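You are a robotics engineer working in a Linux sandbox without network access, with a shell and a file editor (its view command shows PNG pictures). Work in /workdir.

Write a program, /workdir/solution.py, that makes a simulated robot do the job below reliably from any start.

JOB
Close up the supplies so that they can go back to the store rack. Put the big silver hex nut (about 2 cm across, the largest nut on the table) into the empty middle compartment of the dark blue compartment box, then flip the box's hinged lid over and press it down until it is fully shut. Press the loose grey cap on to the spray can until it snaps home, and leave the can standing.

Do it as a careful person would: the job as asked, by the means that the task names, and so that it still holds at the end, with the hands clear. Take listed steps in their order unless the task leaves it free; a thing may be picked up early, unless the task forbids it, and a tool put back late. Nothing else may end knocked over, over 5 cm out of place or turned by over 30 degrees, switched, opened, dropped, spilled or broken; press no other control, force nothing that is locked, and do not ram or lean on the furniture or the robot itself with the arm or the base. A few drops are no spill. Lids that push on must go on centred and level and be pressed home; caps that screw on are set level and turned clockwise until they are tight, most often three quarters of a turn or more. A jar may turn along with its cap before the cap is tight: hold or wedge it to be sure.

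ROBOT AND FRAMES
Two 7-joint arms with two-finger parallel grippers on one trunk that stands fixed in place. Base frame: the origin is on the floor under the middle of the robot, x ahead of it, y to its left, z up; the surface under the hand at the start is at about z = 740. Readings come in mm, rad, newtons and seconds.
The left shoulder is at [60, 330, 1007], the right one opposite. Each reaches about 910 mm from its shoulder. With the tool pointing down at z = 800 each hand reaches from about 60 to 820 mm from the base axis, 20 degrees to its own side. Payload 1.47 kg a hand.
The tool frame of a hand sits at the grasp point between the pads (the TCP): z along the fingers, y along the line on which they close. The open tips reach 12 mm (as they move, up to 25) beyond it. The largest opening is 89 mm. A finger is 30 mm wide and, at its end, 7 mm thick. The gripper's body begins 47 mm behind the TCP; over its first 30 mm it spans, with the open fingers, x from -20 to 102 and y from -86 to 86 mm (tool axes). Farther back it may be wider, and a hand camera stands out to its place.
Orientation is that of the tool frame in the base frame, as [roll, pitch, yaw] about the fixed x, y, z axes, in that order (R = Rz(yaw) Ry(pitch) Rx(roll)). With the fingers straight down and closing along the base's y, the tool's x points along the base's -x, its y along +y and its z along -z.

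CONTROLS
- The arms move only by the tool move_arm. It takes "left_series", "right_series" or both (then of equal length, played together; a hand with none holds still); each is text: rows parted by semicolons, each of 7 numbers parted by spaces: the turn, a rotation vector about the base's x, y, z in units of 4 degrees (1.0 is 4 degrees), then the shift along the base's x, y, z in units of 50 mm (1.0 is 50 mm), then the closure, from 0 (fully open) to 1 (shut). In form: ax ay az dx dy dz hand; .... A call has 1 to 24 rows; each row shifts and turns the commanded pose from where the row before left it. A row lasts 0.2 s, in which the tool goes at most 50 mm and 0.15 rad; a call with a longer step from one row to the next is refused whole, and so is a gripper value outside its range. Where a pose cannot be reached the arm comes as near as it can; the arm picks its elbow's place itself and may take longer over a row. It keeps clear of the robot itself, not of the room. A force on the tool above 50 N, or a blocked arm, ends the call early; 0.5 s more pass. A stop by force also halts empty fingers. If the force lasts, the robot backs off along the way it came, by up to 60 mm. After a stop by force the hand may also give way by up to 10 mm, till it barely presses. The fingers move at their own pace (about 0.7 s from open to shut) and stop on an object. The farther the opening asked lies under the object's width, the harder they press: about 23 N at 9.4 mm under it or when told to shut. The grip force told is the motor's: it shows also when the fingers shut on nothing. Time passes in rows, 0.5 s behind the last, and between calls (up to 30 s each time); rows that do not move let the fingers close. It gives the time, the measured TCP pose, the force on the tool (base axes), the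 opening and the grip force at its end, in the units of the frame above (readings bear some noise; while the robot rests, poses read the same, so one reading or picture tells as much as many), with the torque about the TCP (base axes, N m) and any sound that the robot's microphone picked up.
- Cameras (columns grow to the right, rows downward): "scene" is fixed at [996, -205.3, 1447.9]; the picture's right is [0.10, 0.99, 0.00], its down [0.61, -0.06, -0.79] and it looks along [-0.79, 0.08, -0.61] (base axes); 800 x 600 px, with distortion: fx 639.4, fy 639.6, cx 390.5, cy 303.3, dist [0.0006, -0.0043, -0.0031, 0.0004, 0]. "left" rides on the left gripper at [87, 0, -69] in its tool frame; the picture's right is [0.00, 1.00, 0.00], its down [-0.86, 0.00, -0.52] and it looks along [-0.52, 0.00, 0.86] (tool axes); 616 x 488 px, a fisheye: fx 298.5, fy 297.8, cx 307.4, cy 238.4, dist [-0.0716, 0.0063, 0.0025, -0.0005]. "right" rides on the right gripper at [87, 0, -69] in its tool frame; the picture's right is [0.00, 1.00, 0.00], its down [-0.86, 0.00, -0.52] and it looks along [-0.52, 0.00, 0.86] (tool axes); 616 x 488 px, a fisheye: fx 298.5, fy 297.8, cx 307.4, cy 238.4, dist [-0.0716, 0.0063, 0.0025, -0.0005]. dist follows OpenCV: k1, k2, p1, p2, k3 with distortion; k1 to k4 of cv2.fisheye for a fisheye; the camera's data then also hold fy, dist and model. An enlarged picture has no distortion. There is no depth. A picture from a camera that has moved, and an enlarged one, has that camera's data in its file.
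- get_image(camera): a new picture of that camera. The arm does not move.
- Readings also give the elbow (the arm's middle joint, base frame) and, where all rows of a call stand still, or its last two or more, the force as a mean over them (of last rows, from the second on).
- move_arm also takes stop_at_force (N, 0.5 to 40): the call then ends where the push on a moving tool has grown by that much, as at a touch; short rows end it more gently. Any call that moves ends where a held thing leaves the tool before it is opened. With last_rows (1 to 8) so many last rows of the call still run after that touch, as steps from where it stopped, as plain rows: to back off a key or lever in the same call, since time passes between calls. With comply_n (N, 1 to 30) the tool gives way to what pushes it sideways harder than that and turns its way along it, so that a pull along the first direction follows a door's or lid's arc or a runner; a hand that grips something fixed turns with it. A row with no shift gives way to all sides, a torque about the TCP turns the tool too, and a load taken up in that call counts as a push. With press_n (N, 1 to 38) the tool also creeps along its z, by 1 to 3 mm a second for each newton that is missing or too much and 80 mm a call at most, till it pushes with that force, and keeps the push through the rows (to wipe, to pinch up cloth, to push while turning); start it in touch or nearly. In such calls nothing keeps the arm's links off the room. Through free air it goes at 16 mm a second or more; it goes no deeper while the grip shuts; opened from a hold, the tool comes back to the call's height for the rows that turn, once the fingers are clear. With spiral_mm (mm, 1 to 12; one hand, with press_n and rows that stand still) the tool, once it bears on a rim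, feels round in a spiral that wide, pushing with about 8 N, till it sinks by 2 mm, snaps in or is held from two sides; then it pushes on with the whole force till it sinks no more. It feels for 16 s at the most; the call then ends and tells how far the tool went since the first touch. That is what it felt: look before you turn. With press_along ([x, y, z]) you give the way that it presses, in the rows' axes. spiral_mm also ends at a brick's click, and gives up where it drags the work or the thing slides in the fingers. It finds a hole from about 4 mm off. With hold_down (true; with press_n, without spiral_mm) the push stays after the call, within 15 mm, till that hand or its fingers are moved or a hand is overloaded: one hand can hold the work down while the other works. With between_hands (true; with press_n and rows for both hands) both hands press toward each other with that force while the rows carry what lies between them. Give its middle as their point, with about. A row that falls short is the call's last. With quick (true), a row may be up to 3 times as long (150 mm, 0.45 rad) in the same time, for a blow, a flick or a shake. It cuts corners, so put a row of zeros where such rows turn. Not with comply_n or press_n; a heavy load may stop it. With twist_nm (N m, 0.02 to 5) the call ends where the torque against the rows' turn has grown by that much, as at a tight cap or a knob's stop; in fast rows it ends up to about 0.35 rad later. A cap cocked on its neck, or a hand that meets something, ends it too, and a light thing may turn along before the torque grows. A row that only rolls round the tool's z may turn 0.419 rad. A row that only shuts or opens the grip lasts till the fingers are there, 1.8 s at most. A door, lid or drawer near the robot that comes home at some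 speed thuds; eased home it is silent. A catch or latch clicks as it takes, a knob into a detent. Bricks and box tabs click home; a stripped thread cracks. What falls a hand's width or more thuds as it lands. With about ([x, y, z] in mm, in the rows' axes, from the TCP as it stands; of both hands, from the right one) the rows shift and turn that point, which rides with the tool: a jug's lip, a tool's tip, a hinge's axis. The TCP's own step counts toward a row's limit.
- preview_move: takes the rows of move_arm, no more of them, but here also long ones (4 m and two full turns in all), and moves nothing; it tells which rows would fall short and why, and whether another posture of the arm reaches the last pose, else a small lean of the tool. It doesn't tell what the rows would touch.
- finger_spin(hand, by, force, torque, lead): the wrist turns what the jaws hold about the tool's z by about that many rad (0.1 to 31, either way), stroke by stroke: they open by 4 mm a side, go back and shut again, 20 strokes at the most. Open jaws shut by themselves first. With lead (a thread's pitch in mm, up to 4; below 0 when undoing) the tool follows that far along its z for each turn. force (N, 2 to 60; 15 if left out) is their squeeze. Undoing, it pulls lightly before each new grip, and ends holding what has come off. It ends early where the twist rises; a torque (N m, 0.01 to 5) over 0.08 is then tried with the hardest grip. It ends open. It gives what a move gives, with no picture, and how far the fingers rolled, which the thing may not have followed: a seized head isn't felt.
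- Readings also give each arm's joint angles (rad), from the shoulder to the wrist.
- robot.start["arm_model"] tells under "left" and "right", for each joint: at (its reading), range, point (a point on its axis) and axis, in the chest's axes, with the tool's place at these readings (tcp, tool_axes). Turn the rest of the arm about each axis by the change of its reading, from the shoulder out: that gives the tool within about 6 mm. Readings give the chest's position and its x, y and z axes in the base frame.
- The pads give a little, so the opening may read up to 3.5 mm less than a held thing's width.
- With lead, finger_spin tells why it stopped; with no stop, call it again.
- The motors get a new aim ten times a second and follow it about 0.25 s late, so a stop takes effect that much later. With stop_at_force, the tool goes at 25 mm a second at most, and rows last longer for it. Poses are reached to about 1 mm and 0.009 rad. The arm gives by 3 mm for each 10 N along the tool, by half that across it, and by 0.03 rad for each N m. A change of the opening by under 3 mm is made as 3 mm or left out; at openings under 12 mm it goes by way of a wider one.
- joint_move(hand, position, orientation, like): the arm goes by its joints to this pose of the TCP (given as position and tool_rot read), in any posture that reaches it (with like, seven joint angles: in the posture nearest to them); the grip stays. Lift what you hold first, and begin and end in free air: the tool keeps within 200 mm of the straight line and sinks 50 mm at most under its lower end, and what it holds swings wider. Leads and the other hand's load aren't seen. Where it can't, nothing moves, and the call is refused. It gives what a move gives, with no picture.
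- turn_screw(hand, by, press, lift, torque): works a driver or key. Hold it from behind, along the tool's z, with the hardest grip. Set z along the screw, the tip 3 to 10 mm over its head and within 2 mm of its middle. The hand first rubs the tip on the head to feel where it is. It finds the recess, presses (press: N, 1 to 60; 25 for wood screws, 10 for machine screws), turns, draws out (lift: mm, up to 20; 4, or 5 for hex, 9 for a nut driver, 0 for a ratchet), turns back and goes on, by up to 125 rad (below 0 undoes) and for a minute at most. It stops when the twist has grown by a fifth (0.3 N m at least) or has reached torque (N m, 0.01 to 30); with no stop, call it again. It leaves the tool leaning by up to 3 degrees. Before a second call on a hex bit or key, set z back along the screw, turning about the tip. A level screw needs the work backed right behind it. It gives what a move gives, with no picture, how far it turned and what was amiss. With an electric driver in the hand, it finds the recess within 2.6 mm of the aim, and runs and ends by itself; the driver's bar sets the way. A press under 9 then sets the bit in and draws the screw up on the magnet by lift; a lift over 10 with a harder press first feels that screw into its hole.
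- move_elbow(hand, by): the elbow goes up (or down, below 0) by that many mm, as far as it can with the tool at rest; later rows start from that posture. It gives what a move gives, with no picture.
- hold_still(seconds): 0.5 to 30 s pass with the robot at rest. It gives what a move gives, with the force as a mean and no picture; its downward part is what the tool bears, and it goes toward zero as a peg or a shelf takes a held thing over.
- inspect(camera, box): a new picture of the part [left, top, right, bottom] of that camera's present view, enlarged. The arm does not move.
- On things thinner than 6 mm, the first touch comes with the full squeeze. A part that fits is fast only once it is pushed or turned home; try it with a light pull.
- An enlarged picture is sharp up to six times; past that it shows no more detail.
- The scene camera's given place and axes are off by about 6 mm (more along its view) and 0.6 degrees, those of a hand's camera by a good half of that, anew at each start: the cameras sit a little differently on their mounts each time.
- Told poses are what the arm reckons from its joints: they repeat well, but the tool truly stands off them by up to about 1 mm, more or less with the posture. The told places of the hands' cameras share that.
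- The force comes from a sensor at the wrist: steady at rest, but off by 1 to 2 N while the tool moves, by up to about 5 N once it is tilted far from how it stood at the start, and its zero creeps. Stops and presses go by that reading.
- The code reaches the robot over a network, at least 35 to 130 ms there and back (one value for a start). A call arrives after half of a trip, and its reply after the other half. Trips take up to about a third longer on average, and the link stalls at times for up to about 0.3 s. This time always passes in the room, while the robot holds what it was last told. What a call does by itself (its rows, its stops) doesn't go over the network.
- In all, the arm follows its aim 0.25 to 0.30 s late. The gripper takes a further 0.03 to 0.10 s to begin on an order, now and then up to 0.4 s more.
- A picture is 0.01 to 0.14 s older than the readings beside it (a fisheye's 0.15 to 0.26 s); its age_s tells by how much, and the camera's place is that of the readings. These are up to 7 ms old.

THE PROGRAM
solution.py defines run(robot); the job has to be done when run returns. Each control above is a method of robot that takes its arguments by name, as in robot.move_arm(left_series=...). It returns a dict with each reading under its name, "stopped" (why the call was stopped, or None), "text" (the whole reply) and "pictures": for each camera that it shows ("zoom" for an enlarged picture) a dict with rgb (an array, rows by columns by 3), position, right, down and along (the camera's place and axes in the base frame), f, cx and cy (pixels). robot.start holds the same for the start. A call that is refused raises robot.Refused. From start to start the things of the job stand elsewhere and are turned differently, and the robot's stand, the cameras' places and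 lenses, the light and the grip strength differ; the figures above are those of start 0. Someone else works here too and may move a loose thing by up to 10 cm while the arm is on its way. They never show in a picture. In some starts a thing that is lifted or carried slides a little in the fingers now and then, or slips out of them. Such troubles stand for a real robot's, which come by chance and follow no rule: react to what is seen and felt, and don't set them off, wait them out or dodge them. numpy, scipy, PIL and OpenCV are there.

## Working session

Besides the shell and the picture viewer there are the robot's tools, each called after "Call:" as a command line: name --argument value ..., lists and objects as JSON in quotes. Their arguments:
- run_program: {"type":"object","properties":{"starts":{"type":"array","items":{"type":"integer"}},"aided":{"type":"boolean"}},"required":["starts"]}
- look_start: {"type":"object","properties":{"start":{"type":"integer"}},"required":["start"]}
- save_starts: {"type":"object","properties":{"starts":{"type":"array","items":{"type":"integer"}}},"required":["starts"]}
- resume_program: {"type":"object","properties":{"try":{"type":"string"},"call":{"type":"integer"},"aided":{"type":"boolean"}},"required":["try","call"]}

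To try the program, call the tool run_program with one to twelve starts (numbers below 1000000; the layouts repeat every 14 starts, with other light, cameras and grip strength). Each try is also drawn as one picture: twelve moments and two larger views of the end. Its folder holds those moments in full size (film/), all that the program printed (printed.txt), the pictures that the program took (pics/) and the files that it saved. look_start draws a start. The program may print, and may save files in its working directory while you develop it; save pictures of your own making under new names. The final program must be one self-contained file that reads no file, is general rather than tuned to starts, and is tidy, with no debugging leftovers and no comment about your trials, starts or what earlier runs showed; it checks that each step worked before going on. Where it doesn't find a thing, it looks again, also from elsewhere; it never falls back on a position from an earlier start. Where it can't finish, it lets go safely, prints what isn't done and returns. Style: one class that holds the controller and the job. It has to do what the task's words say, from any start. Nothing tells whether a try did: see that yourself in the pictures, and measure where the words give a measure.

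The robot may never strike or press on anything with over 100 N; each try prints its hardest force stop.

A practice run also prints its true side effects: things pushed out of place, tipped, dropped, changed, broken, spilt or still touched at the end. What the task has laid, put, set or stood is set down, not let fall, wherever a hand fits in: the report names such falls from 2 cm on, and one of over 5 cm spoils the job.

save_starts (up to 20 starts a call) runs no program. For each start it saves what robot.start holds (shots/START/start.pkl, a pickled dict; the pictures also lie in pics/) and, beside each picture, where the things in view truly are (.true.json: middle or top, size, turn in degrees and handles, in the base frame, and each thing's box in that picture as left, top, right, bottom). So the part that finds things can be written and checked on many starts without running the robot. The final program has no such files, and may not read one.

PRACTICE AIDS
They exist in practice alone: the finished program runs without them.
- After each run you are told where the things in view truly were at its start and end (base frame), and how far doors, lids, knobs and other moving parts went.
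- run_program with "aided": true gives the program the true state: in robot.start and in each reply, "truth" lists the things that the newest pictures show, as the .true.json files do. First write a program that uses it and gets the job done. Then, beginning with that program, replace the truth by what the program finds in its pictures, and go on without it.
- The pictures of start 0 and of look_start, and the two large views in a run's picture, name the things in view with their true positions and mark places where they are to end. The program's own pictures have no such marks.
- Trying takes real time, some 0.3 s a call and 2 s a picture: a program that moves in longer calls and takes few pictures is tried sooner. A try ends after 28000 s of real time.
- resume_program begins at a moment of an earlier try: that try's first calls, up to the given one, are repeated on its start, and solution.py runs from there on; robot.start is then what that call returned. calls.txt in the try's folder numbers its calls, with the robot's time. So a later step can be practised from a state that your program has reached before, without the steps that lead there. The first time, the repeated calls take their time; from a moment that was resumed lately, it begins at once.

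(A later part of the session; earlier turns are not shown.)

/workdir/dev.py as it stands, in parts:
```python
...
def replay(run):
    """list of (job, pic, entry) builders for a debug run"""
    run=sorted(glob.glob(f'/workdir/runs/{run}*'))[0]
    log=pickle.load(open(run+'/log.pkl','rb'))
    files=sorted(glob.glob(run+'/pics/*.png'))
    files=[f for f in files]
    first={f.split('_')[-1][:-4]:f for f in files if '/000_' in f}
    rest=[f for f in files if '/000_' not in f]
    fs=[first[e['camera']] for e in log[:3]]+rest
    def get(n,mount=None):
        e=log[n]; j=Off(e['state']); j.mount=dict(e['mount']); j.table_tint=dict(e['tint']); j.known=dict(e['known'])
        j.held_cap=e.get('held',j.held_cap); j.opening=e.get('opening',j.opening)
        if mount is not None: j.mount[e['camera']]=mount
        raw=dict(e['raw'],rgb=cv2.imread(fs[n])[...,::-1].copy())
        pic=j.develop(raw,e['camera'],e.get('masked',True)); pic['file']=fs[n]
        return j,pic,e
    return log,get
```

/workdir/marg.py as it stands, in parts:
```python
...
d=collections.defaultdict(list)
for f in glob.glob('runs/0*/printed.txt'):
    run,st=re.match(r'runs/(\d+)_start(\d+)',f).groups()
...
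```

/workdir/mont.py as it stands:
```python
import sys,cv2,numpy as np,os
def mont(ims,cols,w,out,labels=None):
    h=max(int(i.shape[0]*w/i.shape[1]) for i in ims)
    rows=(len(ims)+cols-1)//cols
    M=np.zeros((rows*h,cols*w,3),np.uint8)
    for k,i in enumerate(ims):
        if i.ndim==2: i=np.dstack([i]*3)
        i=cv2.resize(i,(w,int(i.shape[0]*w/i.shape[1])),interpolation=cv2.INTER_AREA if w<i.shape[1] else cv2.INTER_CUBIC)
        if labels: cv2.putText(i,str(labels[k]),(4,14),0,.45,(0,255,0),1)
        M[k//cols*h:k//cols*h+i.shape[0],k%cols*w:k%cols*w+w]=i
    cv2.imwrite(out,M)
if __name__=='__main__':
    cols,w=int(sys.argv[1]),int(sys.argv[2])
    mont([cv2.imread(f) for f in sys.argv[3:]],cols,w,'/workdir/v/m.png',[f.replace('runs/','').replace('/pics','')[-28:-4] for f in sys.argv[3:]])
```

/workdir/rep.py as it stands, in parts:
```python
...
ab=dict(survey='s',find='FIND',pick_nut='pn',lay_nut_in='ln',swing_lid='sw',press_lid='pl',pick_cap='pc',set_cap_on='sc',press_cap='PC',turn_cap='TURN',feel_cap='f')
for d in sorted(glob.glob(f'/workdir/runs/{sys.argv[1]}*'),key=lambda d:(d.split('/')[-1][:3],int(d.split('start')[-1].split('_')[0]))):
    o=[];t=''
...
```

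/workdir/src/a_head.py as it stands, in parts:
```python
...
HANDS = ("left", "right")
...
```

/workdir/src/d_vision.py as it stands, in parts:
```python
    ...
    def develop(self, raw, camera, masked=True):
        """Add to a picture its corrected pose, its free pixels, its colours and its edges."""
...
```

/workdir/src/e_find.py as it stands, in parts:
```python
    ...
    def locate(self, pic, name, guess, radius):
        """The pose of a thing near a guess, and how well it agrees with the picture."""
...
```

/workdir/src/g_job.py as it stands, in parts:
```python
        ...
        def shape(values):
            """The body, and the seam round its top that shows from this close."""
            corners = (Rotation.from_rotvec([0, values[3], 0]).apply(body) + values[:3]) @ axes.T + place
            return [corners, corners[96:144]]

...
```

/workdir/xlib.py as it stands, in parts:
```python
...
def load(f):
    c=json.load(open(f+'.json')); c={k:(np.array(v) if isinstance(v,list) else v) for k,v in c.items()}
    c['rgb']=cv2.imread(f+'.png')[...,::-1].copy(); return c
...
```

Call:
run_program --starts '[112,113,2004,3013,4008,5003,6012,7007,8002,9011,10006,11001]'

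```text
start 112: the program ran to its end; ended at 176 s after 134 calls; force stops 0; side effects: none; picture: runs/022_start112/film.png
truly, at the start (base frame, mm): nut middle [437.0, 23.0, 744.0], turned 77.0 degrees; parts organiser top [305.0, -382.0, 743.0], turned -131.0 degrees; organiser lid middle [267.0, -349.0, 818.0], turned to 91.8 degrees (shut 0.0, open 92.0); spray can middle [272.0, -27.0, 829.0], turned 90.0 degrees; terminal block middle [300.0, -435.0, 750.0], turned -121.0 degrees; terminal block middle [372.0, -360.0, 750.0], turned -107.0 degrees; wire offcut middle [487.0, -519.0, 741.0], turned -8.0 degrees; terminal block middle [349.0, -360.0, 750.0], turned -133.0 degrees; sensor mount plate middle [525.0, -460.0, 746.0], turned -96.0 degrees; plastic offcut middle [488.0, -379.0, 746.0], turned 151.0 degrees; terminal block middle [279.0, -432.0, 750.0], turned -138.0 degrees; terminal block middle [277.0, -414.0, 750.0], turned -152.0 degrees; parts organiser middle [305.0, -382.0, 753.0], turned -131.0 degrees; terminal block middle [344.0, -341.0, 750.0], turned -121.0 degrees; wire offcut middle [512.0, -550.0, 741.0], turned -32.0 degrees; terminal block middle [323.0, -350.0, 748.0], turned -132.0 degrees
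truly, at the end (base frame, mm): parts organiser top [306.0, -382.0, 743.0], turned -131.0 degrees; organiser lid middle [306.0, -383.0, 768.0], turned to -0.0 degrees (shut 0.0, open 92.0); spray can middle [272.0, -27.0, 829.0], turned 90.0 degrees; parts organiser middle [306.0, -382.0, 753.0], turned -131.0 degrees; sanding drum middle [512.0, 403.0, 761.0], turned to 0.0 degrees (shut 0.0, open 360.0); rotary tool middle [505.0, 498.0, 761.0], turned -86.0 degrees; plastic offcut middle [488.0, -379.0, 746.0], turned 151.0 degrees; wire offcut middle [487.0, -519.0, 741.0], turned -8.0 degrees; sensor mount plate middle [525.0, -460.0, 746.0], turned -96.0 degrees; marker pen middle [500.0, 295.0, 749.0], turned -20.0 degrees; wire offcut middle [512.0, -550.0, 741.0], turned -32.0 degrees; plastic offcut middle [545.0, 336.0, 746.0], turned 84.0 degrees; wire offcut middle [484.0, -633.0, 741.0], turned 78.0 degrees
truly, parts that move: organiser lid turns from 0 (shut) to 92 (open) degrees: 91.8 at the start, -0 to 91.8 on the way, -0 at the end; rotary tool switch slides from 0 (shut) to 8 (open) mm: 0 at the start, 0 to 0 on the way, 0 at the end; sanding drum turns from 0 (shut) to 360 (open) degrees: 0 at the start, 0 to 0 on the way, 0 at the end; tape hook slides from 0 (shut) to 58 (open) mm: -0 at the start, -0 to -0 on the way, -0 at the end; glue gun switch slides from 0 (shut) to 8 (open) mm: 0 at the start, 0 to 0 on the way, 0 at the end; glue gun trigger slides from 0 (shut) to 8 (open) mm: -0 at the start, -0 to -0 on the way, -0 at the end; tape lock slides from 0 (shut) to 6 (open) mm: 0 at the start, 0 to 0 on the way, 0 at the end

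start 113: the program ran to its end; ended at 298 s after 226 calls; force stops 0; side effects: none; picture: runs/022_start113/film.png
truly, at the start (base frame, mm): nut middle [491.0, -86.0, 744.0], turned -124.0 degrees; parts organiser top [307.0, -351.0, 743.0], turned -60.0 degrees; organiser lid middle [264.0, -376.0, 818.0], turned to 90.8 degrees (shut 0.0, open 92.0); spray can middle [313.0, 182.0, 829.0], turned -50.0 degrees; hook-and-loop roll middle [624.0, -90.0, 747.0], turned -90.0 degrees; glue gun switch middle [602.0, -185.0, 773.0], slid to 0.0 (shut 0.0, open 8.0); lid middle [430.0, 280.0, 766.0], turned -90.0 degrees; glue gun trigger middle [618.0, -168.0, 755.0], slid to -0.0 (shut 0.0, open 8.0); terminal block middle [358.0, -393.0, 748.0], turned -64.0 degrees; terminal block middle [356.0, -371.0, 750.0], turned -42.0 degrees; zip bag middle [704.0, 2.0, 742.0], its own corners [[661.0, 23.0, 740.0], [663.0, -21.0, 740.0], [748.0, -17.0, 740.0], [746.0, 26.0, 740.0]], 100% lying open; terminal block middle [327.0, -390.0, 750.0], turned -79.0 degrees; terminal block middle [326.0, -412.0, 750.0], turned -70.0 degrees; cordless glue gun middle [614.0, -169.0, 754.0], turned -129.0 degrees; cutting bit card middle [700.0, -61.0, 743.0], turned -89.0 degrees; terminal block middle [300.0, -404.0, 750.0], turned -56.0 degrees
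truly, at the end (base frame, mm): parts organiser top [313.0, -352.0, 743.0], turned -60.0 degrees; organiser lid middle [313.0, -351.0, 768.0], turned to -0.0 degrees (shut 0.0, open 92.0); spray can middle [313.0, 182.0, 829.0], turned -50.0 degrees; lid middle [313.0, 182.0, 914.0], turned -120.0 degrees; parts organiser middle [313.0, -352.0, 753.0], turned -60.0 degrees; sanding drum middle [562.0, 453.0, 761.0], turned to 0.0 degrees (shut 0.0, open 360.0); wire offcut middle [537.0, -469.0, 741.0], turned -8.0 degrees; rotary tool middle [555.0, 548.0, 761.0], turned -86.0 degrees; plastic offcut middle [538.0, -329.0, 746.0], turned 151.0 degrees; marker pen middle [550.0, 345.0, 749.0], turned -20.0 degrees; wire offcut middle [562.0, -500.0, 741.0], turned -32.0 degrees; sensor mount plate middle [575.0, -410.0, 746.0], turned -96.0 degrees
truly, parts that move: organiser lid turns from 0 (shut) to 92 (open) degrees: 90.8 at the start, -0 to 90.8 on the way, -0 at the end; glue gun switch slides from 0 (shut) to 8 (open) mm: 0 at the start, 0 to 0 on the way, 0 at the end; glue gun trigger slides from 0 (shut) to 8 (open) mm: -0 at the start, -0 to -0 on the way, -0 at the end; rotary tool switch slides from 0 (shut) to 8 (open) mm: 0 at the start, 0 to 0 on the way, 0 at the end; sanding drum turns from 0 (shut) to 360 (open) degrees: 0 at the start, 0 to 0 on the way, 0 at the end; tape lock slides from 0 (shut) to 6 (open) mm: 0 at the start, 0 to 0 on the way, 0 at the end

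start 2004: the program ran to its end; ended at 189 s after 158 calls; force stops 0; side effects: none; picture: runs/022_start2004/film.png
truly, at the start (base frame, mm): nut middle [494.0, -217.0, 744.0], turned -3.0 degrees; parts organiser top [335.0, -331.0, 743.0], turned 131.0 degrees; organiser lid middle [373.0, -298.0, 818.0], turned to 91.2 degrees (shut 0.0, open 92.0); spray can middle [306.0, 152.0, 829.0], turned -120.0 degrees; terminal block middle [376.0, -377.0, 750.0], turned 146.0 degrees; terminal block middle [349.0, -399.0, 750.0], turned 159.0 degrees; terminal block middle [376.0, -353.0, 750.0], turned 134.0 degrees; terminal block middle [395.0, -341.0, 751.0], turned -137.0 degrees; terminal block middle [357.0, -370.0, 748.0], turned 124.0 degrees; parts organiser middle [335.0, -331.0, 753.0], turned 131.0 degrees; terminal block middle [283.0, -321.0, 750.0], turned 141.0 degrees; terminal block middle [305.0, -295.0, 750.0], turned 110.0 degrees; terminal block middle [330.0, -275.0, 750.0], turned 131.0 degrees; terminal block middle [306.0, -277.0, 750.0], turned 109.0 degrees; terminal block middle [282.0, -296.0, 750.0], turned 128.0 degrees; plastic offcut middle [538.0, -329.0, 746.0], turned 151.0 degrees
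truly, at the end (base frame, mm): parts organiser top [336.0, -331.0, 743.0], turned 131.0 degrees; organiser lid middle [335.0, -332.0, 768.0], turned to -0.0 degrees (shut 0.0, open 92.0); spray can middle [306.0, 152.0, 829.0], turned -120.0 degrees; lid middle [306.0, 152.0, 913.0], turned -120.0 degrees; parts organiser middle [336.0, -331.0, 753.0], turned 131.0 degrees; rotary tool switch middle [555.0, 552.0, 786.0], slid to 0.0 (shut 0.0, open 8.0); wire offcut middle [532.0, 460.0, 741.0], turned -36.0 degrees; sanding drum middle [562.0, 453.0, 761.0], turned to 0.0 degrees (shut 0.0, open 360.0); rotary tool middle [555.0, 548.0, 761.0], turned -86.0 degrees; plastic offcut middle [538.0, -329.0, 746.0], turned 151.0 degrees; marker pen middle [550.0, 345.0, 749.0], turned -20.0 degrees; wire offcut middle [562.0, -500.0, 741.0], turned -32.0 degrees; sensor mount plate middle [575.0, -410.0, 746.0], turned -96.0 degrees
truly, parts that move: organiser lid turns from 0 (shut) to 92 (open) degrees: 91.2 at the start, -0 to 91.2 on the way, -0 at the end; rotary tool switch slides from 0 (shut) to 8 (open) mm: 0 at the start, 0 to 0 on the way, 0 at the end; sanding drum turns from 0 (shut) to 360 (open) degrees: 0 at the start, 0 to 0 on the way, 0 at the end; glue gun switch slides from 0 (shut) to 8 (open) mm: 0 at the start, 0 to 0 on the way, 0 at the end; glue gun trigger slides from 0 (shut) to 8 (open) mm: -0 at the start, -0 to -0 on the way, -0 at the end

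start 3013: the program ran to its end; ended at 174 s after 130 calls; force stops 0; side effects: none; picture: runs/022_start3013/film.png
truly, at the start (base frame, mm): nut middle [484.0, 161.0, 744.0], turned 17.0 degrees; parts organiser top [438.0, -467.0, 743.0], turned -130.0 degrees; organiser lid middle [399.0, -435.0, 818.0], turned to 91.8 degrees (shut 0.0, open 92.0); spray can middle [501.0, -30.0, 829.0], turned -65.0 degrees; parts organiser middle [438.0, -467.0, 753.0], turned -130.0 degrees; terminal block middle [481.0, -444.0, 750.0], turned -132.0 degrees; terminal block middle [456.0, -435.0, 748.0], turned -131.0 degrees; terminal block middle [411.0, -500.0, 750.0], turned -151.0 degrees; terminal block middle [476.0, -425.0, 750.0], turned -120.0 degrees; terminal block middle [434.0, -520.0, 750.0], turned -120.0 degrees; terminal block middle [413.0, -518.0, 750.0], turned -137.0 degrees; terminal block middle [381.0, -482.0, 750.0], turned -139.0 degrees; terminal block middle [504.0, -443.0, 750.0], turned -105.0 degrees; terminal block middle [387.0, -502.0, 750.0], turned -143.0 degrees; terminal block middle [457.0, -404.0, 748.0], turned -159.0 degrees; wire offcut middle [537.0, -519.0, 741.0], turned -8.0 degrees
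truly, at the end (base frame, mm): parts organiser top [439.0, -467.0, 743.0], turned -130.0 degrees; organiser lid middle [439.0, -468.0, 768.0], turned to -0.0 degrees (shut 0.0, open 92.0); spray can middle [500.0, -30.0, 829.0], turned -65.0 degrees; parts organiser middle [439.0, -467.0, 753.0], turned -130.0 degrees; rotary tool switch middle [555.0, 502.0, 786.0], slid to 0.0 (shut 0.0, open 8.0); wire offcut middle [532.0, 410.0, 741.0], turned -36.0 degrees; rotary tool middle [555.0, 498.0, 761.0], turned -86.0 degrees; sanding drum middle [562.0, 403.0, 761.0], turned to 0.0 degrees (shut 0.0, open 360.0); plastic offcut middle [538.0, -379.0, 746.0], turned 151.0 degrees; wire offcut middle [537.0, -519.0, 741.0], turned -8.0 degrees; sensor mount plate middle [575.0, -460.0, 746.0], turned -96.0 degrees
truly, parts that move: organiser lid turns from 0 (shut) to 92 (open) degrees: 91.8 at the start, -0 to 91.8 on the way, -0 at the end; sanding drum turns from 0 (shut) to 360 (open) degrees: 0 at the start, 0 to 0 on the way, 0 at the end; rotary tool switch slides from 0 (shut) to 8 (open) mm: 0 at the start, 0 to 0 on the way, 0 at the end; glue gun switch slides from 0 (shut) to 8 (open) mm: 0 at the start, 0 to 0 on the way, 0 at the end; glue gun trigger slides from 0 (shut) to 8 (open) mm: -0 at the start, -0 to -0 on the way, -0 at the end

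start 4008: the program ran to its end; ended at 169 s after 134 calls; force stops 0; side effects: none; picture: runs/022_start4008/film.png
truly, at the start (base frame, mm): nut middle [486.0, -93.0, 744.0], turned 117.0 degrees; parts organiser top [392.0, -127.0, 743.0], turned 93.0 degrees; organiser lid middle [442.0, -124.0, 818.0], turned to 91.8 degrees (shut 0.0, open 92.0); spray can middle [291.0, 325.0, 829.0], turned 44.0 degrees; terminal block middle [423.0, -77.0, 750.0], turned 84.0 degrees; terminal block middle [401.0, -163.0, 748.0], turned 92.0 degrees; terminal block middle [389.0, -84.0, 750.0], turned 72.0 degrees; parts organiser middle [392.0, -127.0, 753.0], turned 93.0 degrees; terminal block middle [405.0, -66.0, 750.0], turned 81.0 degrees; terminal block middle [421.0, -186.0, 748.0], turned 64.0 degrees; terminal block middle [393.0, -184.0, 750.0], turned 103.0 degrees; terminal block middle [375.0, -73.0, 750.0], turned 86.0 degrees; terminal block middle [376.0, -173.0, 750.0], turned 91.0 degrees; terminal block middle [358.0, -86.0, 750.0], turned 103.0 degrees; terminal block middle [360.0, -190.0, 750.0], turned 118.0 degrees; glue gun switch middle [602.0, -185.0, 773.0], slid to 0.0 (shut 0.0, open 8.0)
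truly, at the end (base frame, mm): parts organiser top [393.0, -126.0, 743.0], turned 93.0 degrees; organiser lid middle [392.0, -126.0, 768.0], turned to -0.0 degrees (shut 0.0, open 92.0); spray can middle [292.0, 324.0, 829.0], turned 44.0 degrees; lid middle [292.0, 324.0, 913.0], turned -85.0 degrees; wire offcut middle [532.0, 460.0, 741.0], turned -36.0 degrees; sanding drum middle [562.0, 453.0, 761.0], turned to 0.0 degrees (shut 0.0, open 360.0); wire offcut middle [537.0, -469.0, 741.0], turned -8.0 degrees; rotary tool middle [555.0, 548.0, 761.0], turned -86.0 degrees; plastic offcut middle [538.0, -329.0, 746.0], turned 151.0 degrees; marker pen middle [550.0, 345.0, 749.0], turned -20.0 degrees; sensor mount plate middle [575.0, -410.0, 746.0], turned -96.0 degrees
truly, parts that move: organiser lid turns from 0 (shut) to 92 (open) degrees: 91.8 at the start, -0 to 91.8 on the way, -0 at the end; glue gun switch slides from 0 (shut) to 8 (open) mm: 0 at the start, 0 to 0 on the way, 0 at the end; glue gun trigger slides from 0 (shut) to 8 (open) mm: -0 at the start, -0 to -0 on the way, -0 at the end; sanding drum turns from 0 (shut) to 360 (open) degrees: 0 at the start, 0 to 0 on the way, 0 at the end; tape hook slides from 0 (shut) to 58 (open) mm: -0 at the start, -0 to -0 on the way, -0 at the end; tape lock slides from 0 (shut) to 6 (open) mm: 0 at the start, 0 to 0 on the way, 0 at the end; rotary tool switch slides from 0 (shut) to 8 (open) mm: 0 at the start, 0 to 0 on the way, 0 at the end

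start 5003: the program ran to its end; ended at 199 s after 168 calls; force stops 0; side effects: none; picture: runs/022_start5003/film.png
truly, at the start (base frame, mm): nut middle [370.0, -179.0, 744.0], turned 124.0 degrees; parts organiser top [430.0, -91.0, 743.0], turned -164.0 degrees; organiser lid middle [416.0, -42.0, 818.0], turned to 91.8 degrees (shut 0.0, open 92.0); spray can middle [555.0, 115.0, 829.0], turned 126.0 degrees; lid middle [480.0, 230.0, 766.0], turned -90.0 degrees; marker pen middle [600.0, 295.0, 749.0], turned -20.0 degrees; terminal block middle [397.0, -133.0, 750.0], turned -154.0 degrees; terminal block middle [381.0, -119.0, 750.0], turned -171.0 degrees; terminal block middle [389.0, -103.0, 750.0], turned 174.0 degrees; terminal block middle [368.0, -91.0, 750.0], turned -177.0 degrees; terminal block middle [375.0, -71.0, 750.0], turned -173.0 degrees; parts organiser middle [430.0, -91.0, 753.0], turned -164.0 degrees; wire offcut middle [648.0, 230.0, 741.0], turned 128.0 degrees; terminal block middle [478.0, -97.0, 750.0], turned -167.0 degrees; terminal block middle [463.0, -74.0, 748.0], turned -165.0 degrees; terminal block middle [498.0, -109.0, 750.0], turned -140.0 degrees
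truly, at the end (base frame, mm): parts organiser top [431.0, -90.0, 743.0], turned -164.0 degrees; organiser lid middle [431.0, -91.0, 768.0], turned to -0.0 degrees (shut 0.0, open 92.0); spray can middle [555.0, 115.0, 829.0], turned 126.0 degrees; rotary tool switch middle [605.0, 502.0, 786.0], slid to 0.0 (shut 0.0, open 8.0)
truly, parts that move: organiser lid turns from 0 (shut) to 92 (open) degrees: 91.8 at the start, -0 to 91.8 on the way, -0 at the end; sanding drum turns from 0 (shut) to 360 (open) degrees: 0 at the start, 0 to 0 on the way, 0 at the end; rotary tool switch slides from 0 (shut) to 8 (open) mm: 0 at the start, 0 to 0 on the way, 0 at the end; glue gun switch slides from 0 (shut) to 8 (open) mm: 0 at the start, 0 to 0 on the way, 0 at the end; tape lock slides from 0 (shut) to 6 (open) mm: 0 at the start, 0 to 0 on the way, 0 at the end; tape hook slides from 0 (shut) to 58 (open) mm: -0 at the start, -0 to -0 on the way, -0 at the end

start 6012: the program ran to its end; ended at 176 s after 130 calls; force stops 0; side effects: none; picture: runs/022_start6012/film.png
truly, at the start (base frame, mm): nut middle [328.0, 115.0, 744.0], turned -151.0 degrees; parts organiser top [450.0, -273.0, 743.0], turned -89.0 degrees; organiser lid middle [400.0, -274.0, 818.0], turned to 91.8 degrees (shut 0.0, open 92.0); spray can middle [500.0, 35.0, 829.0], turned 167.0 degrees; terminal block middle [423.0, -214.0, 748.0], turned -118.0 degrees; terminal block middle [442.0, -237.0, 748.0], turned -90.0 degrees; terminal block middle [451.0, -216.0, 750.0], turned -79.0 degrees; terminal block middle [467.0, -228.0, 750.0], turned -91.0 degrees; parts organiser middle [450.0, -273.0, 753.0], turned -89.0 degrees; terminal block middle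 [417.0, -322.0, 750.0], turned -98.0 degrees; terminal block middle [484.0, -212.0, 750.0], turned -64.0 degrees; terminal block middle [451.0, -316.0, 750.0], turned -110.0 degrees; terminal block middle [435.0, -333.0, 750.0], turned -101.0 degrees; terminal block middle [465.0, -327.0, 750.0], turned -96.0 degrees; lid middle [480.0, 230.0, 766.0], turned -90.0 degrees; terminal block middle [482.0, -316.0, 750.0], turned -79.0 degrees
truly, at the end (base frame, mm): parts organiser top [451.0, -273.0, 743.0], turned -89.0 degrees; organiser lid middle [452.0, -273.0, 768.0], turned to -0.0 degrees (shut 0.0, open 92.0); spray can middle [500.0, 35.0, 829.0], turned 167.0 degrees; parts organiser middle [451.0, -273.0, 753.0], turned -89.0 degrees; rotary tool switch middle [605.0, 502.0, 786.0], slid to 0.0 (shut 0.0, open 8.0)
truly, parts that move: organiser lid turns from 0 (shut) to 92 (open) degrees: 91.8 at the start, -0 to 91.8 on the way, -0 at the end; sanding drum turns from 0 (shut) to 360 (open) degrees: 0 at the start, 0 to 0 on the way, 0 at the end; rotary tool switch slides from 0 (shut) to 8 (open) mm: 0 at the start, 0 to 0 on the way, 0 at the end; glue gun switch slides from 0 (shut) to 8 (open) mm: 0 at the start, 0 to 0 on the way, 0 at the end; glue gun trigger slides from 0 (shut) to 8 (open) mm: -0 at the start, -0 to -0 on the way, -0 at the end; tape hook slides from 0 (shut) to 58 (open) mm: -0 at the start, -0 to -0 on the way, -0 at the end; tape lock slides from 0 (shut) to 6 (open) mm: 0 at the start, 0 to 0 on the way, 0 at the end

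start 7007: the program ran to its end; ended at 220 s after 162 calls; force stops 0; side effects: none; picture: runs/022_start7007/film.png
truly, at the start (base frame, mm): nut middle [256.0, -60.0, 744.0], turned -57.0 degrees; parts organiser top [346.0, -70.0, 743.0], turned 124.0 degrees; organiser lid middle [388.0, -42.0, 818.0], turned to 91.8 degrees (shut 0.0, open 92.0); spray can middle [396.0, 80.0, 829.0], turned 173.0 degrees; lid middle [380.0, 230.0, 766.0], turned -90.0 degrees; terminal block middle [376.0, -118.0, 750.0], turned 133.0 degrees; terminal block middle [356.0, -118.0, 750.0], turned 121.0 degrees; terminal block middle [350.0, -140.0, 750.0], turned 148.0 degrees; terminal block middle [372.0, -96.0, 748.0], turned 123.0 degrees; terminal block middle [401.0, -106.0, 748.0], turned 94.0 degrees; parts organiser middle [346.0, -70.0, 753.0], turned 124.0 degrees; terminal block middle [322.0, -35.0, 750.0], turned 103.0 degrees; terminal block middle [296.0, -51.0, 750.0], turned 134.0 degrees; terminal block middle [304.0, -32.0, 750.0], turned 117.0 degrees; terminal block middle [348.0, -11.0, 750.0], turned 115.0 degrees; terminal block middle [327.0, -11.0, 750.0], turned 111.0 degrees
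truly, at the end (base frame, mm): parts organiser top [347.0, -69.0, 743.0], turned 124.0 degrees; organiser lid middle [347.0, -69.0, 768.0], turned to -0.0 degrees (shut 0.0, open 92.0); spray can middle [395.0, 80.0, 829.0], turned 173.0 degrees; rotary tool switch middle [505.0, 502.0, 786.0], slid to 0.0 (shut 0.0, open 8.0); sanding drum middle [512.0, 403.0, 761.0], turned to 0.0 degrees (shut 0.0, open 360.0); rotary tool middle [505.0, 498.0, 761.0], turned -86.0 degrees; wire offcut middle [482.0, 410.0, 741.0], turned -36.0 degrees; plastic offcut middle [488.0, -379.0, 746.0], turned 151.0 degrees; lid middle [395.0, 80.0, 913.0], turned -105.0 degrees; sensor mount plate middle [525.0, -460.0, 746.0], turned -96.0 degrees; marker pen middle [500.0, 295.0, 749.0], turned -20.0 degrees; plastic offcut middle [545.0, 336.0, 746.0], turned 84.0 degrees
truly, parts that move: organiser lid turns from 0 (shut) to 92 (open) degrees: 91.8 at the start, -0 to 91.8 on the way, -0 at the end; rotary tool switch slides from 0 (shut) to 8 (open) mm: 0 at the start, 0 to 0 on the way, 0 at the end; sanding drum turns from 0 (shut) to 360 (open) degrees: 0 at the start, 0 to 0 on the way, 0 at the end; glue gun switch slides from 0 (shut) to 8 (open) mm: 0 at the start, 0 to 0 on the way, 0 at the end; tape lock slides from 0 (shut) to 6 (open) mm: 0 at the start, 0 to 0 on the way, 0 at the end

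start 8002: the program ran to its end; ended at 211 s after 162 calls; force stops 0; side effects: none; picture: runs/022_start8002/film.png
truly, at the start (base frame, mm): nut middle [492.0, -67.0, 744.0], turned -79.0 degrees; parts organiser top [303.0, -441.0, 743.0], turned -85.0 degrees; organiser lid middle [253.0, -445.0, 818.0], turned to 91.8 degrees (shut 0.0, open 92.0); spray can middle [335.0, -109.0, 829.0], turned -145.0 degrees; terminal block middle [333.0, -378.0, 750.0], turned -61.0 degrees; terminal block middle [318.0, -395.0, 750.0], turned -87.0 degrees; terminal block middle [300.0, -384.0, 750.0], turned -75.0 degrees; terminal block middle [293.0, -406.0, 748.0], turned -86.0 degrees; parts organiser middle [303.0, -441.0, 753.0], turned -85.0 degrees; terminal block middle [338.0, -482.0, 750.0], turned -75.0 degrees; terminal block middle [272.0, -383.0, 748.0], turned -115.0 degrees; terminal block middle [307.0, -484.0, 750.0], turned -106.0 degrees; terminal block middle [321.0, -494.0, 750.0], turned -92.0 degrees; terminal block middle [291.0, -502.0, 750.0], turned -98.0 degrees; terminal block middle [273.0, -491.0, 750.0], turned -94.0 degrees; plastic offcut middle [538.0, -429.0, 746.0], turned 151.0 degrees
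truly, at the end (base frame, mm): parts organiser top [303.0, -441.0, 743.0], turned -85.0 degrees; organiser lid middle [304.0, -441.0, 768.0], turned to -0.0 degrees (shut 0.0, open 92.0); spray can middle [335.0, -109.0, 829.0], turned -145.0 degrees; parts organiser middle [303.0, -441.0, 753.0], turned -85.0 degrees; lid middle [335.0, -109.0, 913.0], turned -120.0 degrees; rotary tool middle [555.0, 448.0, 761.0], turned -86.0 degrees; plastic offcut middle [538.0, -429.0, 746.0], turned 151.0 degrees; sanding drum middle [562.0, 353.0, 761.0], turned to 0.0 degrees (shut 0.0, open 360.0)
truly, parts that move: organiser lid turns from 0 (shut) to 92 (open) degrees: 91.8 at the start, -0 to 91.8 on the way, -0 at the end; rotary tool switch slides from 0 (shut) to 8 (open) mm: 0 at the start, 0 to 0 on the way, 0 at the end; glue gun switch slides from 0 (shut) to 8 (open) mm: 0 at the start, 0 to 0 on the way, 0 at the end; glue gun trigger slides from 0 (shut) to 8 (open) mm: -0 at the start, -0 to -0 on the way, -0 at the end; sanding drum turns from 0 (shut) to 360 (open) degrees: 0 at the start, 0 to 0 on the way, 0 at the end

start 9011: the program ran to its end; ended at 179 s after 140 calls; force stops 0; side effects: none; picture: runs/022_start9011/film.png
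truly, at the start (base frame, mm): nut middle [393.0, -277.0, 744.0], turned 164.0 degrees; parts organiser top [358.0, -206.0, 743.0], turned -168.0 degrees; organiser lid middle [348.0, -157.0, 818.0], turned to 91.8 degrees (shut 0.0, open 92.0); spray can middle [457.0, 43.0, 829.0], turned -124.0 degrees; terminal block middle [322.0, -246.0, 750.0], turned -158.0 degrees; terminal block middle [406.0, -215.0, 750.0], turned -170.0 degrees; terminal block middle [425.0, -228.0, 750.0], turned -143.0 degrees; parts organiser middle [358.0, -206.0, 753.0], turned -168.0 degrees; terminal block middle [307.0, -231.0, 750.0], turned -175.0 degrees; terminal block middle [414.0, -196.0, 750.0], turned -158.0 degrees; terminal block middle [316.0, -215.0, 750.0], turned 171.0 degrees; terminal block middle [392.0, -192.0, 748.0], turned -169.0 degrees; terminal block middle [296.0, -202.0, 750.0], turned 179.0 degrees; terminal block middle [411.0, -168.0, 748.0], turned 163.0 degrees; terminal block middle [304.0, -183.0, 750.0], turned -177.0 degrees; glue gun switch middle [602.0, -285.0, 773.0], slid to 0.0 (shut 0.0, open 8.0)
truly, at the end (base frame, mm): parts organiser top [359.0, -206.0, 743.0], turned -168.0 degrees; organiser lid middle [359.0, -207.0, 768.0], turned to -0.0 degrees (shut 0.0, open 92.0); spray can middle [457.0, 43.0, 829.0], turned -124.0 degrees; rotary tool switch middle [555.0, 452.0, 786.0], slid to 0.0 (shut 0.0, open 8.0); rotary tool middle [555.0, 448.0, 761.0], turned -86.0 degrees; parts organiser middle [359.0, -206.0, 753.0], turned -168.0 degrees; plastic offcut middle [538.0, -429.0, 746.0], turned 151.0 degrees; wire offcut middle [532.0, 360.0, 741.0], turned -36.0 degrees; sanding drum middle [562.0, 353.0, 761.0], turned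 to 0.0 degrees (shut 0.0, open 360.0); wire offcut middle [537.0, -569.0, 741.0], turned -8.0 degrees
truly, parts that move: organiser lid turns from 0 (shut) to 92 (open) degrees: 91.8 at the start, -0 to 91.8 on the way, -0 at the end; glue gun switch slides from 0 (shut) to 8 (open) mm: 0 at the start, 0 to 0 on the way, 0 at the end; rotary tool switch slides from 0 (shut) to 8 (open) mm: 0 at the start, 0 to 0 on the way, 0 at the end; tape lock slides from 0 (shut) to 6 (open) mm: 0 at the start, 0 to 0 on the way, 0 at the end; sanding drum turns from 0 (shut) to 360 (open) degrees: 0 at the start, 0 to 0 on the way, 0 at the end

start 10006: the program ran to its end; ended at 189 s after 145 calls; force stops 0; side effects: none; picture: runs/022_start10006/film.png
truly, at the start (base frame, mm): nut middle [334.0, -104.0, 744.0], turned 153.0 degrees; parts organiser top [352.0, -215.0, 743.0], turned 49.0 degrees; organiser lid middle [390.0, -248.0, 818.0], turned to 91.8 degrees (shut 0.0, open 92.0); spray can middle [330.0, 8.0, 829.0], turned 139.0 degrees; terminal block middle [332.0, -277.0, 748.0], turned 19.0 degrees; terminal block middle [334.0, -247.0, 748.0], turned 48.0 degrees; terminal block middle [313.0, -257.0, 750.0], turned 59.0 degrees; terminal block middle [308.0, -237.0, 750.0], turned 47.0 degrees; parts organiser middle [352.0, -215.0, 753.0], turned 49.0 degrees; terminal block middle [409.0, -202.0, 750.0], turned 40.0 degrees; terminal block middle [285.0, -237.0, 750.0], turned 73.0 degrees; terminal block middle [380.0, -183.0, 750.0], turned 28.0 degrees; terminal block middle [404.0, -181.0, 750.0], turned 36.0 degrees; terminal block middle [378.0, -165.0, 750.0], turned 42.0 degrees; terminal block middle [357.0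, -162.0, 750.0], turned 59.0 degrees; glue gun switch middle [552.0, -235.0, 773.0], slid to 0.0 (shut 0.0, open 8.0)
truly, at the end (base frame, mm): parts organiser top [353.0, -214.0, 743.0], turned 49.0 degrees; organiser lid middle [352.0, -214.0, 768.0], turned to -0.0 degrees (shut 0.0, open 92.0); spray can middle [330.0, 8.0, 829.0], turned 139.0 degrees; sanding drum middle [512.0, 403.0, 761.0], turned to 0.0 degrees (shut 0.0, open 360.0); rotary tool middle [505.0, 498.0, 761.0], turned -86.0 degrees; plastic offcut middle [488.0, -379.0, 746.0], turned 151.0 degrees; wire offcut middle [487.0, -519.0, 741.0], turned -8.0 degrees; sensor mount plate middle [525.0, -460.0, 746.0], turned -96.0 degrees; parts organiser middle [353.0, -214.0, 753.0], turned 49.0 degrees; wire offcut middle [512.0, -550.0, 741.0], turned -32.0 degrees; marker pen middle [500.0, 295.0, 749.0], turned -20.0 degrees; plastic offcut middle [545.0, 336.0, 746.0], turned 84.0 degrees; wire offcut middle [484.0, -633.0, 741.0], turned 78.0 degrees
truly, parts that move: organiser lid turns from 0 (shut) to 92 (open) degrees: 91.8 at the start, -0 to 91.8 on the way, -0 at the end; glue gun switch slides from 0 (shut) to 8 (open) mm: 0 at the start, 0 to 0 on the way, 0 at the end; rotary tool switch slides from 0 (shut) to 8 (open) mm: 0 at the start, 0 to 0 on the way, 0 at the end; sanding drum turns from 0 (shut) to 360 (open) degrees: 0 at the start, 0 to 0 on the way, 0 at the end; tape lock slides from 0 (shut) to 6 (open) mm: 0 at the start, 0 to 0 on the way, 0 at the end

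start 11001: the program ran to its end; ended at 178 s after 134 calls; force stops 0; side effects: none; picture: runs/022_start11001/film.png
truly, at the start (base frame, mm): nut middle [317.0, 106.0, 744.0], turned -140.0 degrees; parts organiser top [390.0, -457.0, 743.0], turned 56.0 degrees; organiser lid middle [431.0, -486.0, 818.0], turned to 91.8 degrees (shut 0.0, open 92.0); spray can middle [430.0, 122.0, 829.0], turned -177.0 degrees; terminal block middle [414.0, -422.0, 750.0], turned 34.0 degrees; terminal block middle [376.0, -491.0, 748.0], turned 54.0 degrees; parts organiser middle [390.0, -457.0, 753.0], turned 56.0 degrees; terminal block middle [445.0, -437.0, 750.0], turned 47.0 degrees; terminal block middle [349.0, -484.0, 750.0], turned 53.0 degrees; terminal block middle [356.0, -503.0, 750.0], turned 65.0 degrees; terminal block middle [438.0, -417.0, 750.0], turned 43.0 degrees; terminal block middle [409.0, -404.0, 750.0], turned 49.0 degrees; terminal block middle [389.0, -403.0, 750.0], turned 66.0 degrees; terminal block middle [377.0, -521.0, 748.0], turned 26.0 degrees; terminal block middle [326.0, -487.0, 750.0], turned 80.0 degrees
truly, at the end (base frame, mm): parts organiser top [392.0, -458.0, 743.0], turned 55.0 degrees; organiser lid middle [392.0, -458.0, 768.0], turned to -0.0 degrees (shut 0.0, open 92.0); spray can middle [430.0, 122.0, 829.0], turned -177.0 degrees; parts organiser middle [392.0, -458.0, 753.0], turned 55.0 degrees; lid middle [430.0, 122.0, 913.0], turned -105.0 degrees; rotary tool switch middle [605.0, 502.0, 786.0], slid to 0.0 (shut 0.0, open 8.0)
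truly, parts that move: organiser lid turns from 0 (shut) to 92 (open) degrees: 91.8 at the start, -0 to 91.8 on the way, -0 at the end; rotary tool switch slides from 0 (shut) to 8 (open) mm: 0 at the start, 0 to 0 on the way, 0 at the end; sanding drum turns from 0 (shut) to 360 (open) degrees: 0 at the start, 0 to 0 on the way, 0 at the end; glue gun switch slides from 0 (shut) to 8 (open) mm: 0 at the start, 0 to 0 on the way, 0 at the end; glue gun trigger slides from 0 (shut) to 8 (open) mm: -0 at the start, -0 to -0 on the way, -0 at the end
```

```bash
cd /workdir && cat > chk.py <<'E'
import sys,glob,json,cv2,numpy as np
from mont import mont
ims=[];lab=[]
def green(f):
    im=cv2.imread(f).astype(float)+10; h,w=im.shape[:2]; im=im[h//6:-h//6,w//6:-w//6]
    return ((im[...,1]/im[...,2]>1.35)&(im[...,1]/im[...,0]>1.25)&(im[...,1]>40)).mean()>0.002 and (im[...,0]/im[...,2]>1.3).mean()>0.1
for d in sorted(glob.glob(f'runs/{sys.argv[1]}*'),key=lambda d:int(d.split('start')[-1])):
    fs=sorted(glob.glob(d+'/pics/*.png')); z=[f for f in fs if 'zoom' in f]
    k=max(i for i,f in enumerate(z) if green(f))
    st=d.split('start')[-1]
    print(st,'searches',[f.split('/')[-1][:3] for f in fs if 'scene' in f][1:],'printed',repr(open(d+'/printed.txt').read()[:200]),k,len(z)-k)
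    ims+=[cv2.imread(z[k]),cv2.imread(z[-1])]; lab+=[st,st]
mont([cv2.resize(i,(190,190),interpolation=cv2.INTER_AREA) for i in ims],8,190,'v/m.png',lab)
E
python3 chk.py 022
cat > seq.py <<'E'
import glob,cv2,sys
from mont import mont
ims=[];lab=[]
for a in sys.argv[2:]:
    r,i,j=a.split(':'); z=sorted(glob.glob(f'runs/{sys.argv[1]}_start{r}/pics/*zoom*.png'))[int(i):int(j)]
    for f in z: ims.append(cv2.imread(f)); lab.append(r+' '+f.split('/')[-1][:3])
mont([cv2.resize(i,(160,160),interpolation=cv2.INTER_AREA) for i in ims],9,160,'v/s.png',lab)
E
python3 seq.py 022 113:4:49
```

```text
112 searches ['018'] printed '' 13 11
113 searches ['018'] printed '' 11 27
2004 searches ['018', '058'] printed '' 17 11
3013 searches ['011'] printed '' 13 11
4008 searches ['018'] printed '' 11 11
5003 searches ['014', '060'] printed '' 20 11
6012 searches ['011'] printed '' 13 11
7007 searches ['015', '034'] printed '' 24 11
8002 searches ['014', '059'] printed '' 20 11
9011 searches ['018'] printed '' 14 11
10006 searches ['018'] printed '' 14 11
11001 searches ['018'] printed '' 15 11
```

View /workdir/v/m.png

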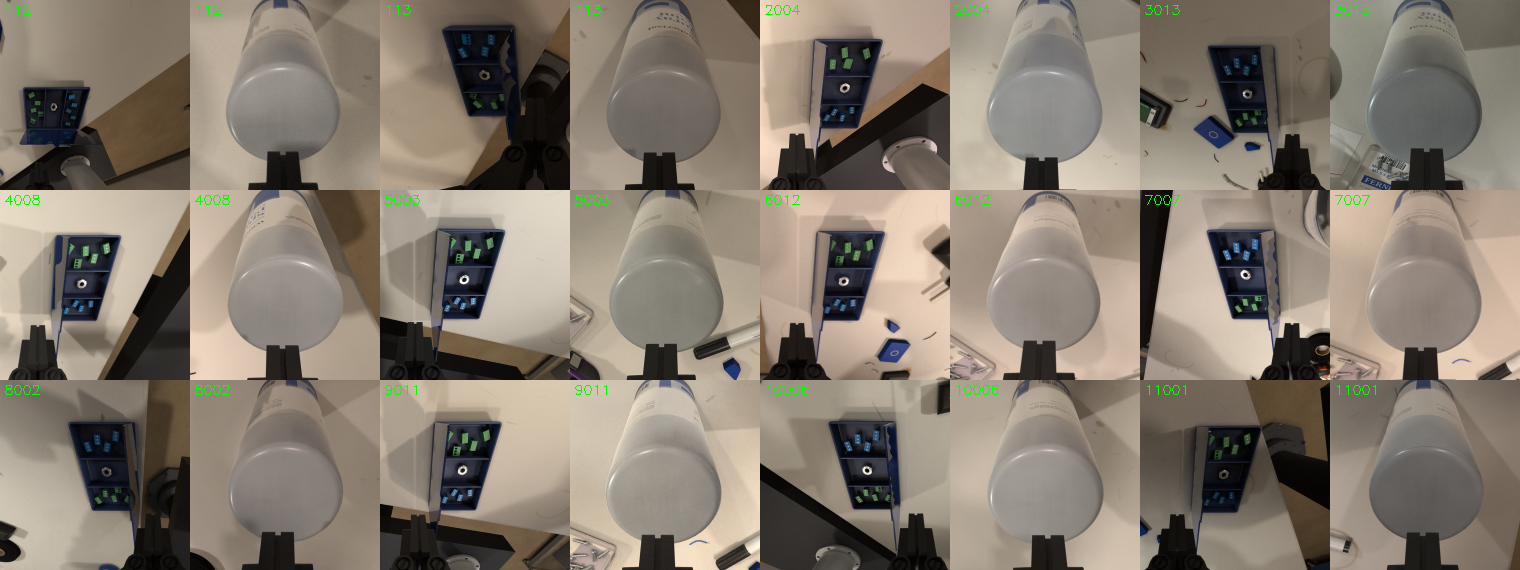

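View /workdir/v/s.png

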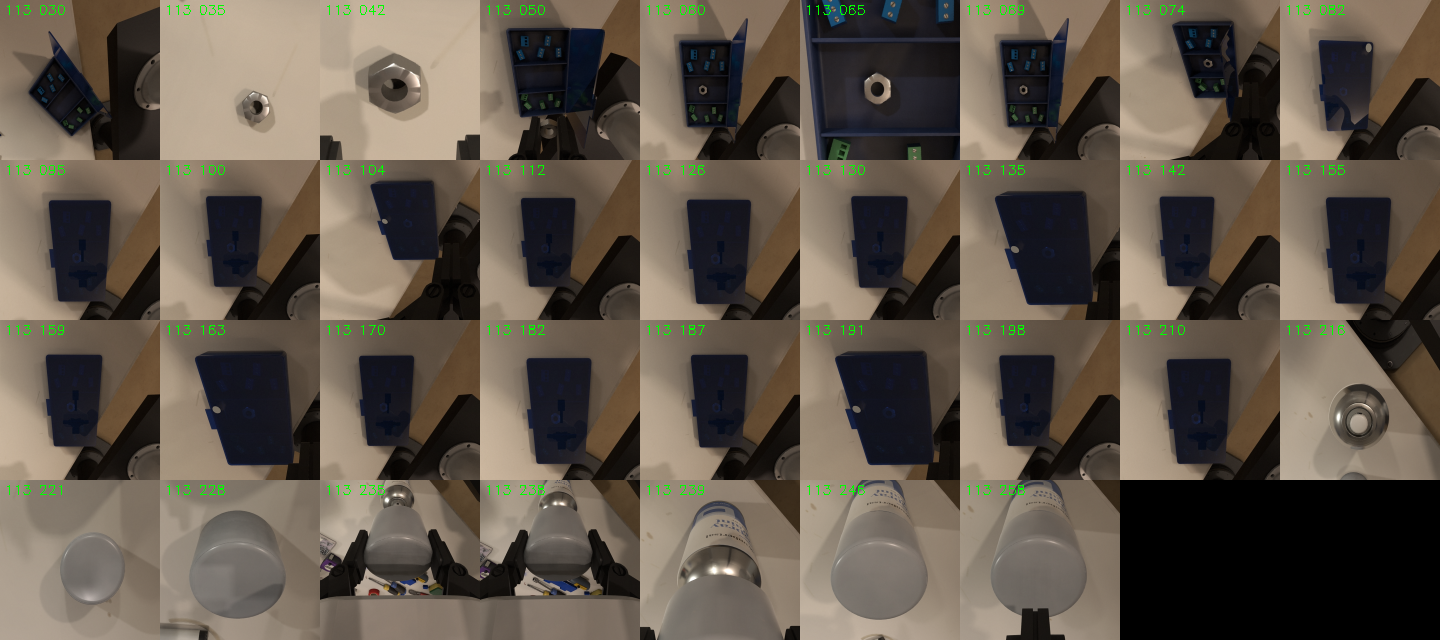

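```bash
cd /workdir && OMP_NUM_THREADS=1 python3 - <<'E'
from dev import *
import re
np.set_printoptions(precision=3,suppress=True)
pre=[];post=[]
for f in sorted(glob.glob('runs/0[12]*/printed.txt')):
    if int(f[5:8])<17: continue
    L=open(f).read().split('\n')
    for i,l in enumerate(L):
        if '>> press_lid' in l: pre.append(float(L[i-1].split('[')[1].strip(' ]').split()[3]))
        if '<< shut_lid True' in l: post.append(float(L[i-1].split('[')[1].strip(' ]').split()[3]))
print('pre',sorted(pre));print('post',sorted(post))
log,get=replay('017_start29'); j,_,e=get(3); j.mount={h:np.zeros(6) for h in HANDS}; j.table_tint={}
def P(f):
    q=json.load(open(f[:-3]+'json')); return j.develop(dict(q,rgb=cv2.imread(f)[...,::-1].copy()),'right',False)
P('runs/022_start113/pics/000_right.png')
for n in '082 095 112 126 155 182 210'.split():
    pic=P(glob.glob(f'runs/022_start113/pics/{n}*.png')[0]); print(n,*j.locate(pic,'box',np.array([310,-351,np.radians(-60),0]),30))
E
python3 seq.py 022 2004:4:13 5003:6:15 7007:7:16 8002:6:15
```

```text
pre [0.15, 0.16, 0.17, 0.17, 0.17, 0.17, 0.17, 0.17, 0.17, 0.18, 0.18, 0.18, 0.18, 0.18, 0.19, 0.19, 0.19]
post [-0.01, -0.01, 0.0, 0.0, 0.0, 0.0, 0.0, -0.0, 0.0, 0.0, 0.0, -0.0, -0.0, -0.0, -0.0, 0.01, 0.01]
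082 [ 312.397 -351.867   -1.051    0.177] 0.813045963619501
095 [ 313.194 -351.644   -1.051   -0.003] 0.8532444020769582
112 [ 313.26  -351.781   -1.051   -0.003] 0.8497441828371268
126 [ 315.491 -352.577   -1.051    1.425] 0.620538824891873
155 [ 316.46  -352.42    -1.052    1.429] 0.6209400878993773
182 [ 317.559 -352.305   -1.051    1.304] 0.6058968951695302
210 [ 317.38  -351.836   -1.051   -0.003] 0.8532110766130587
```

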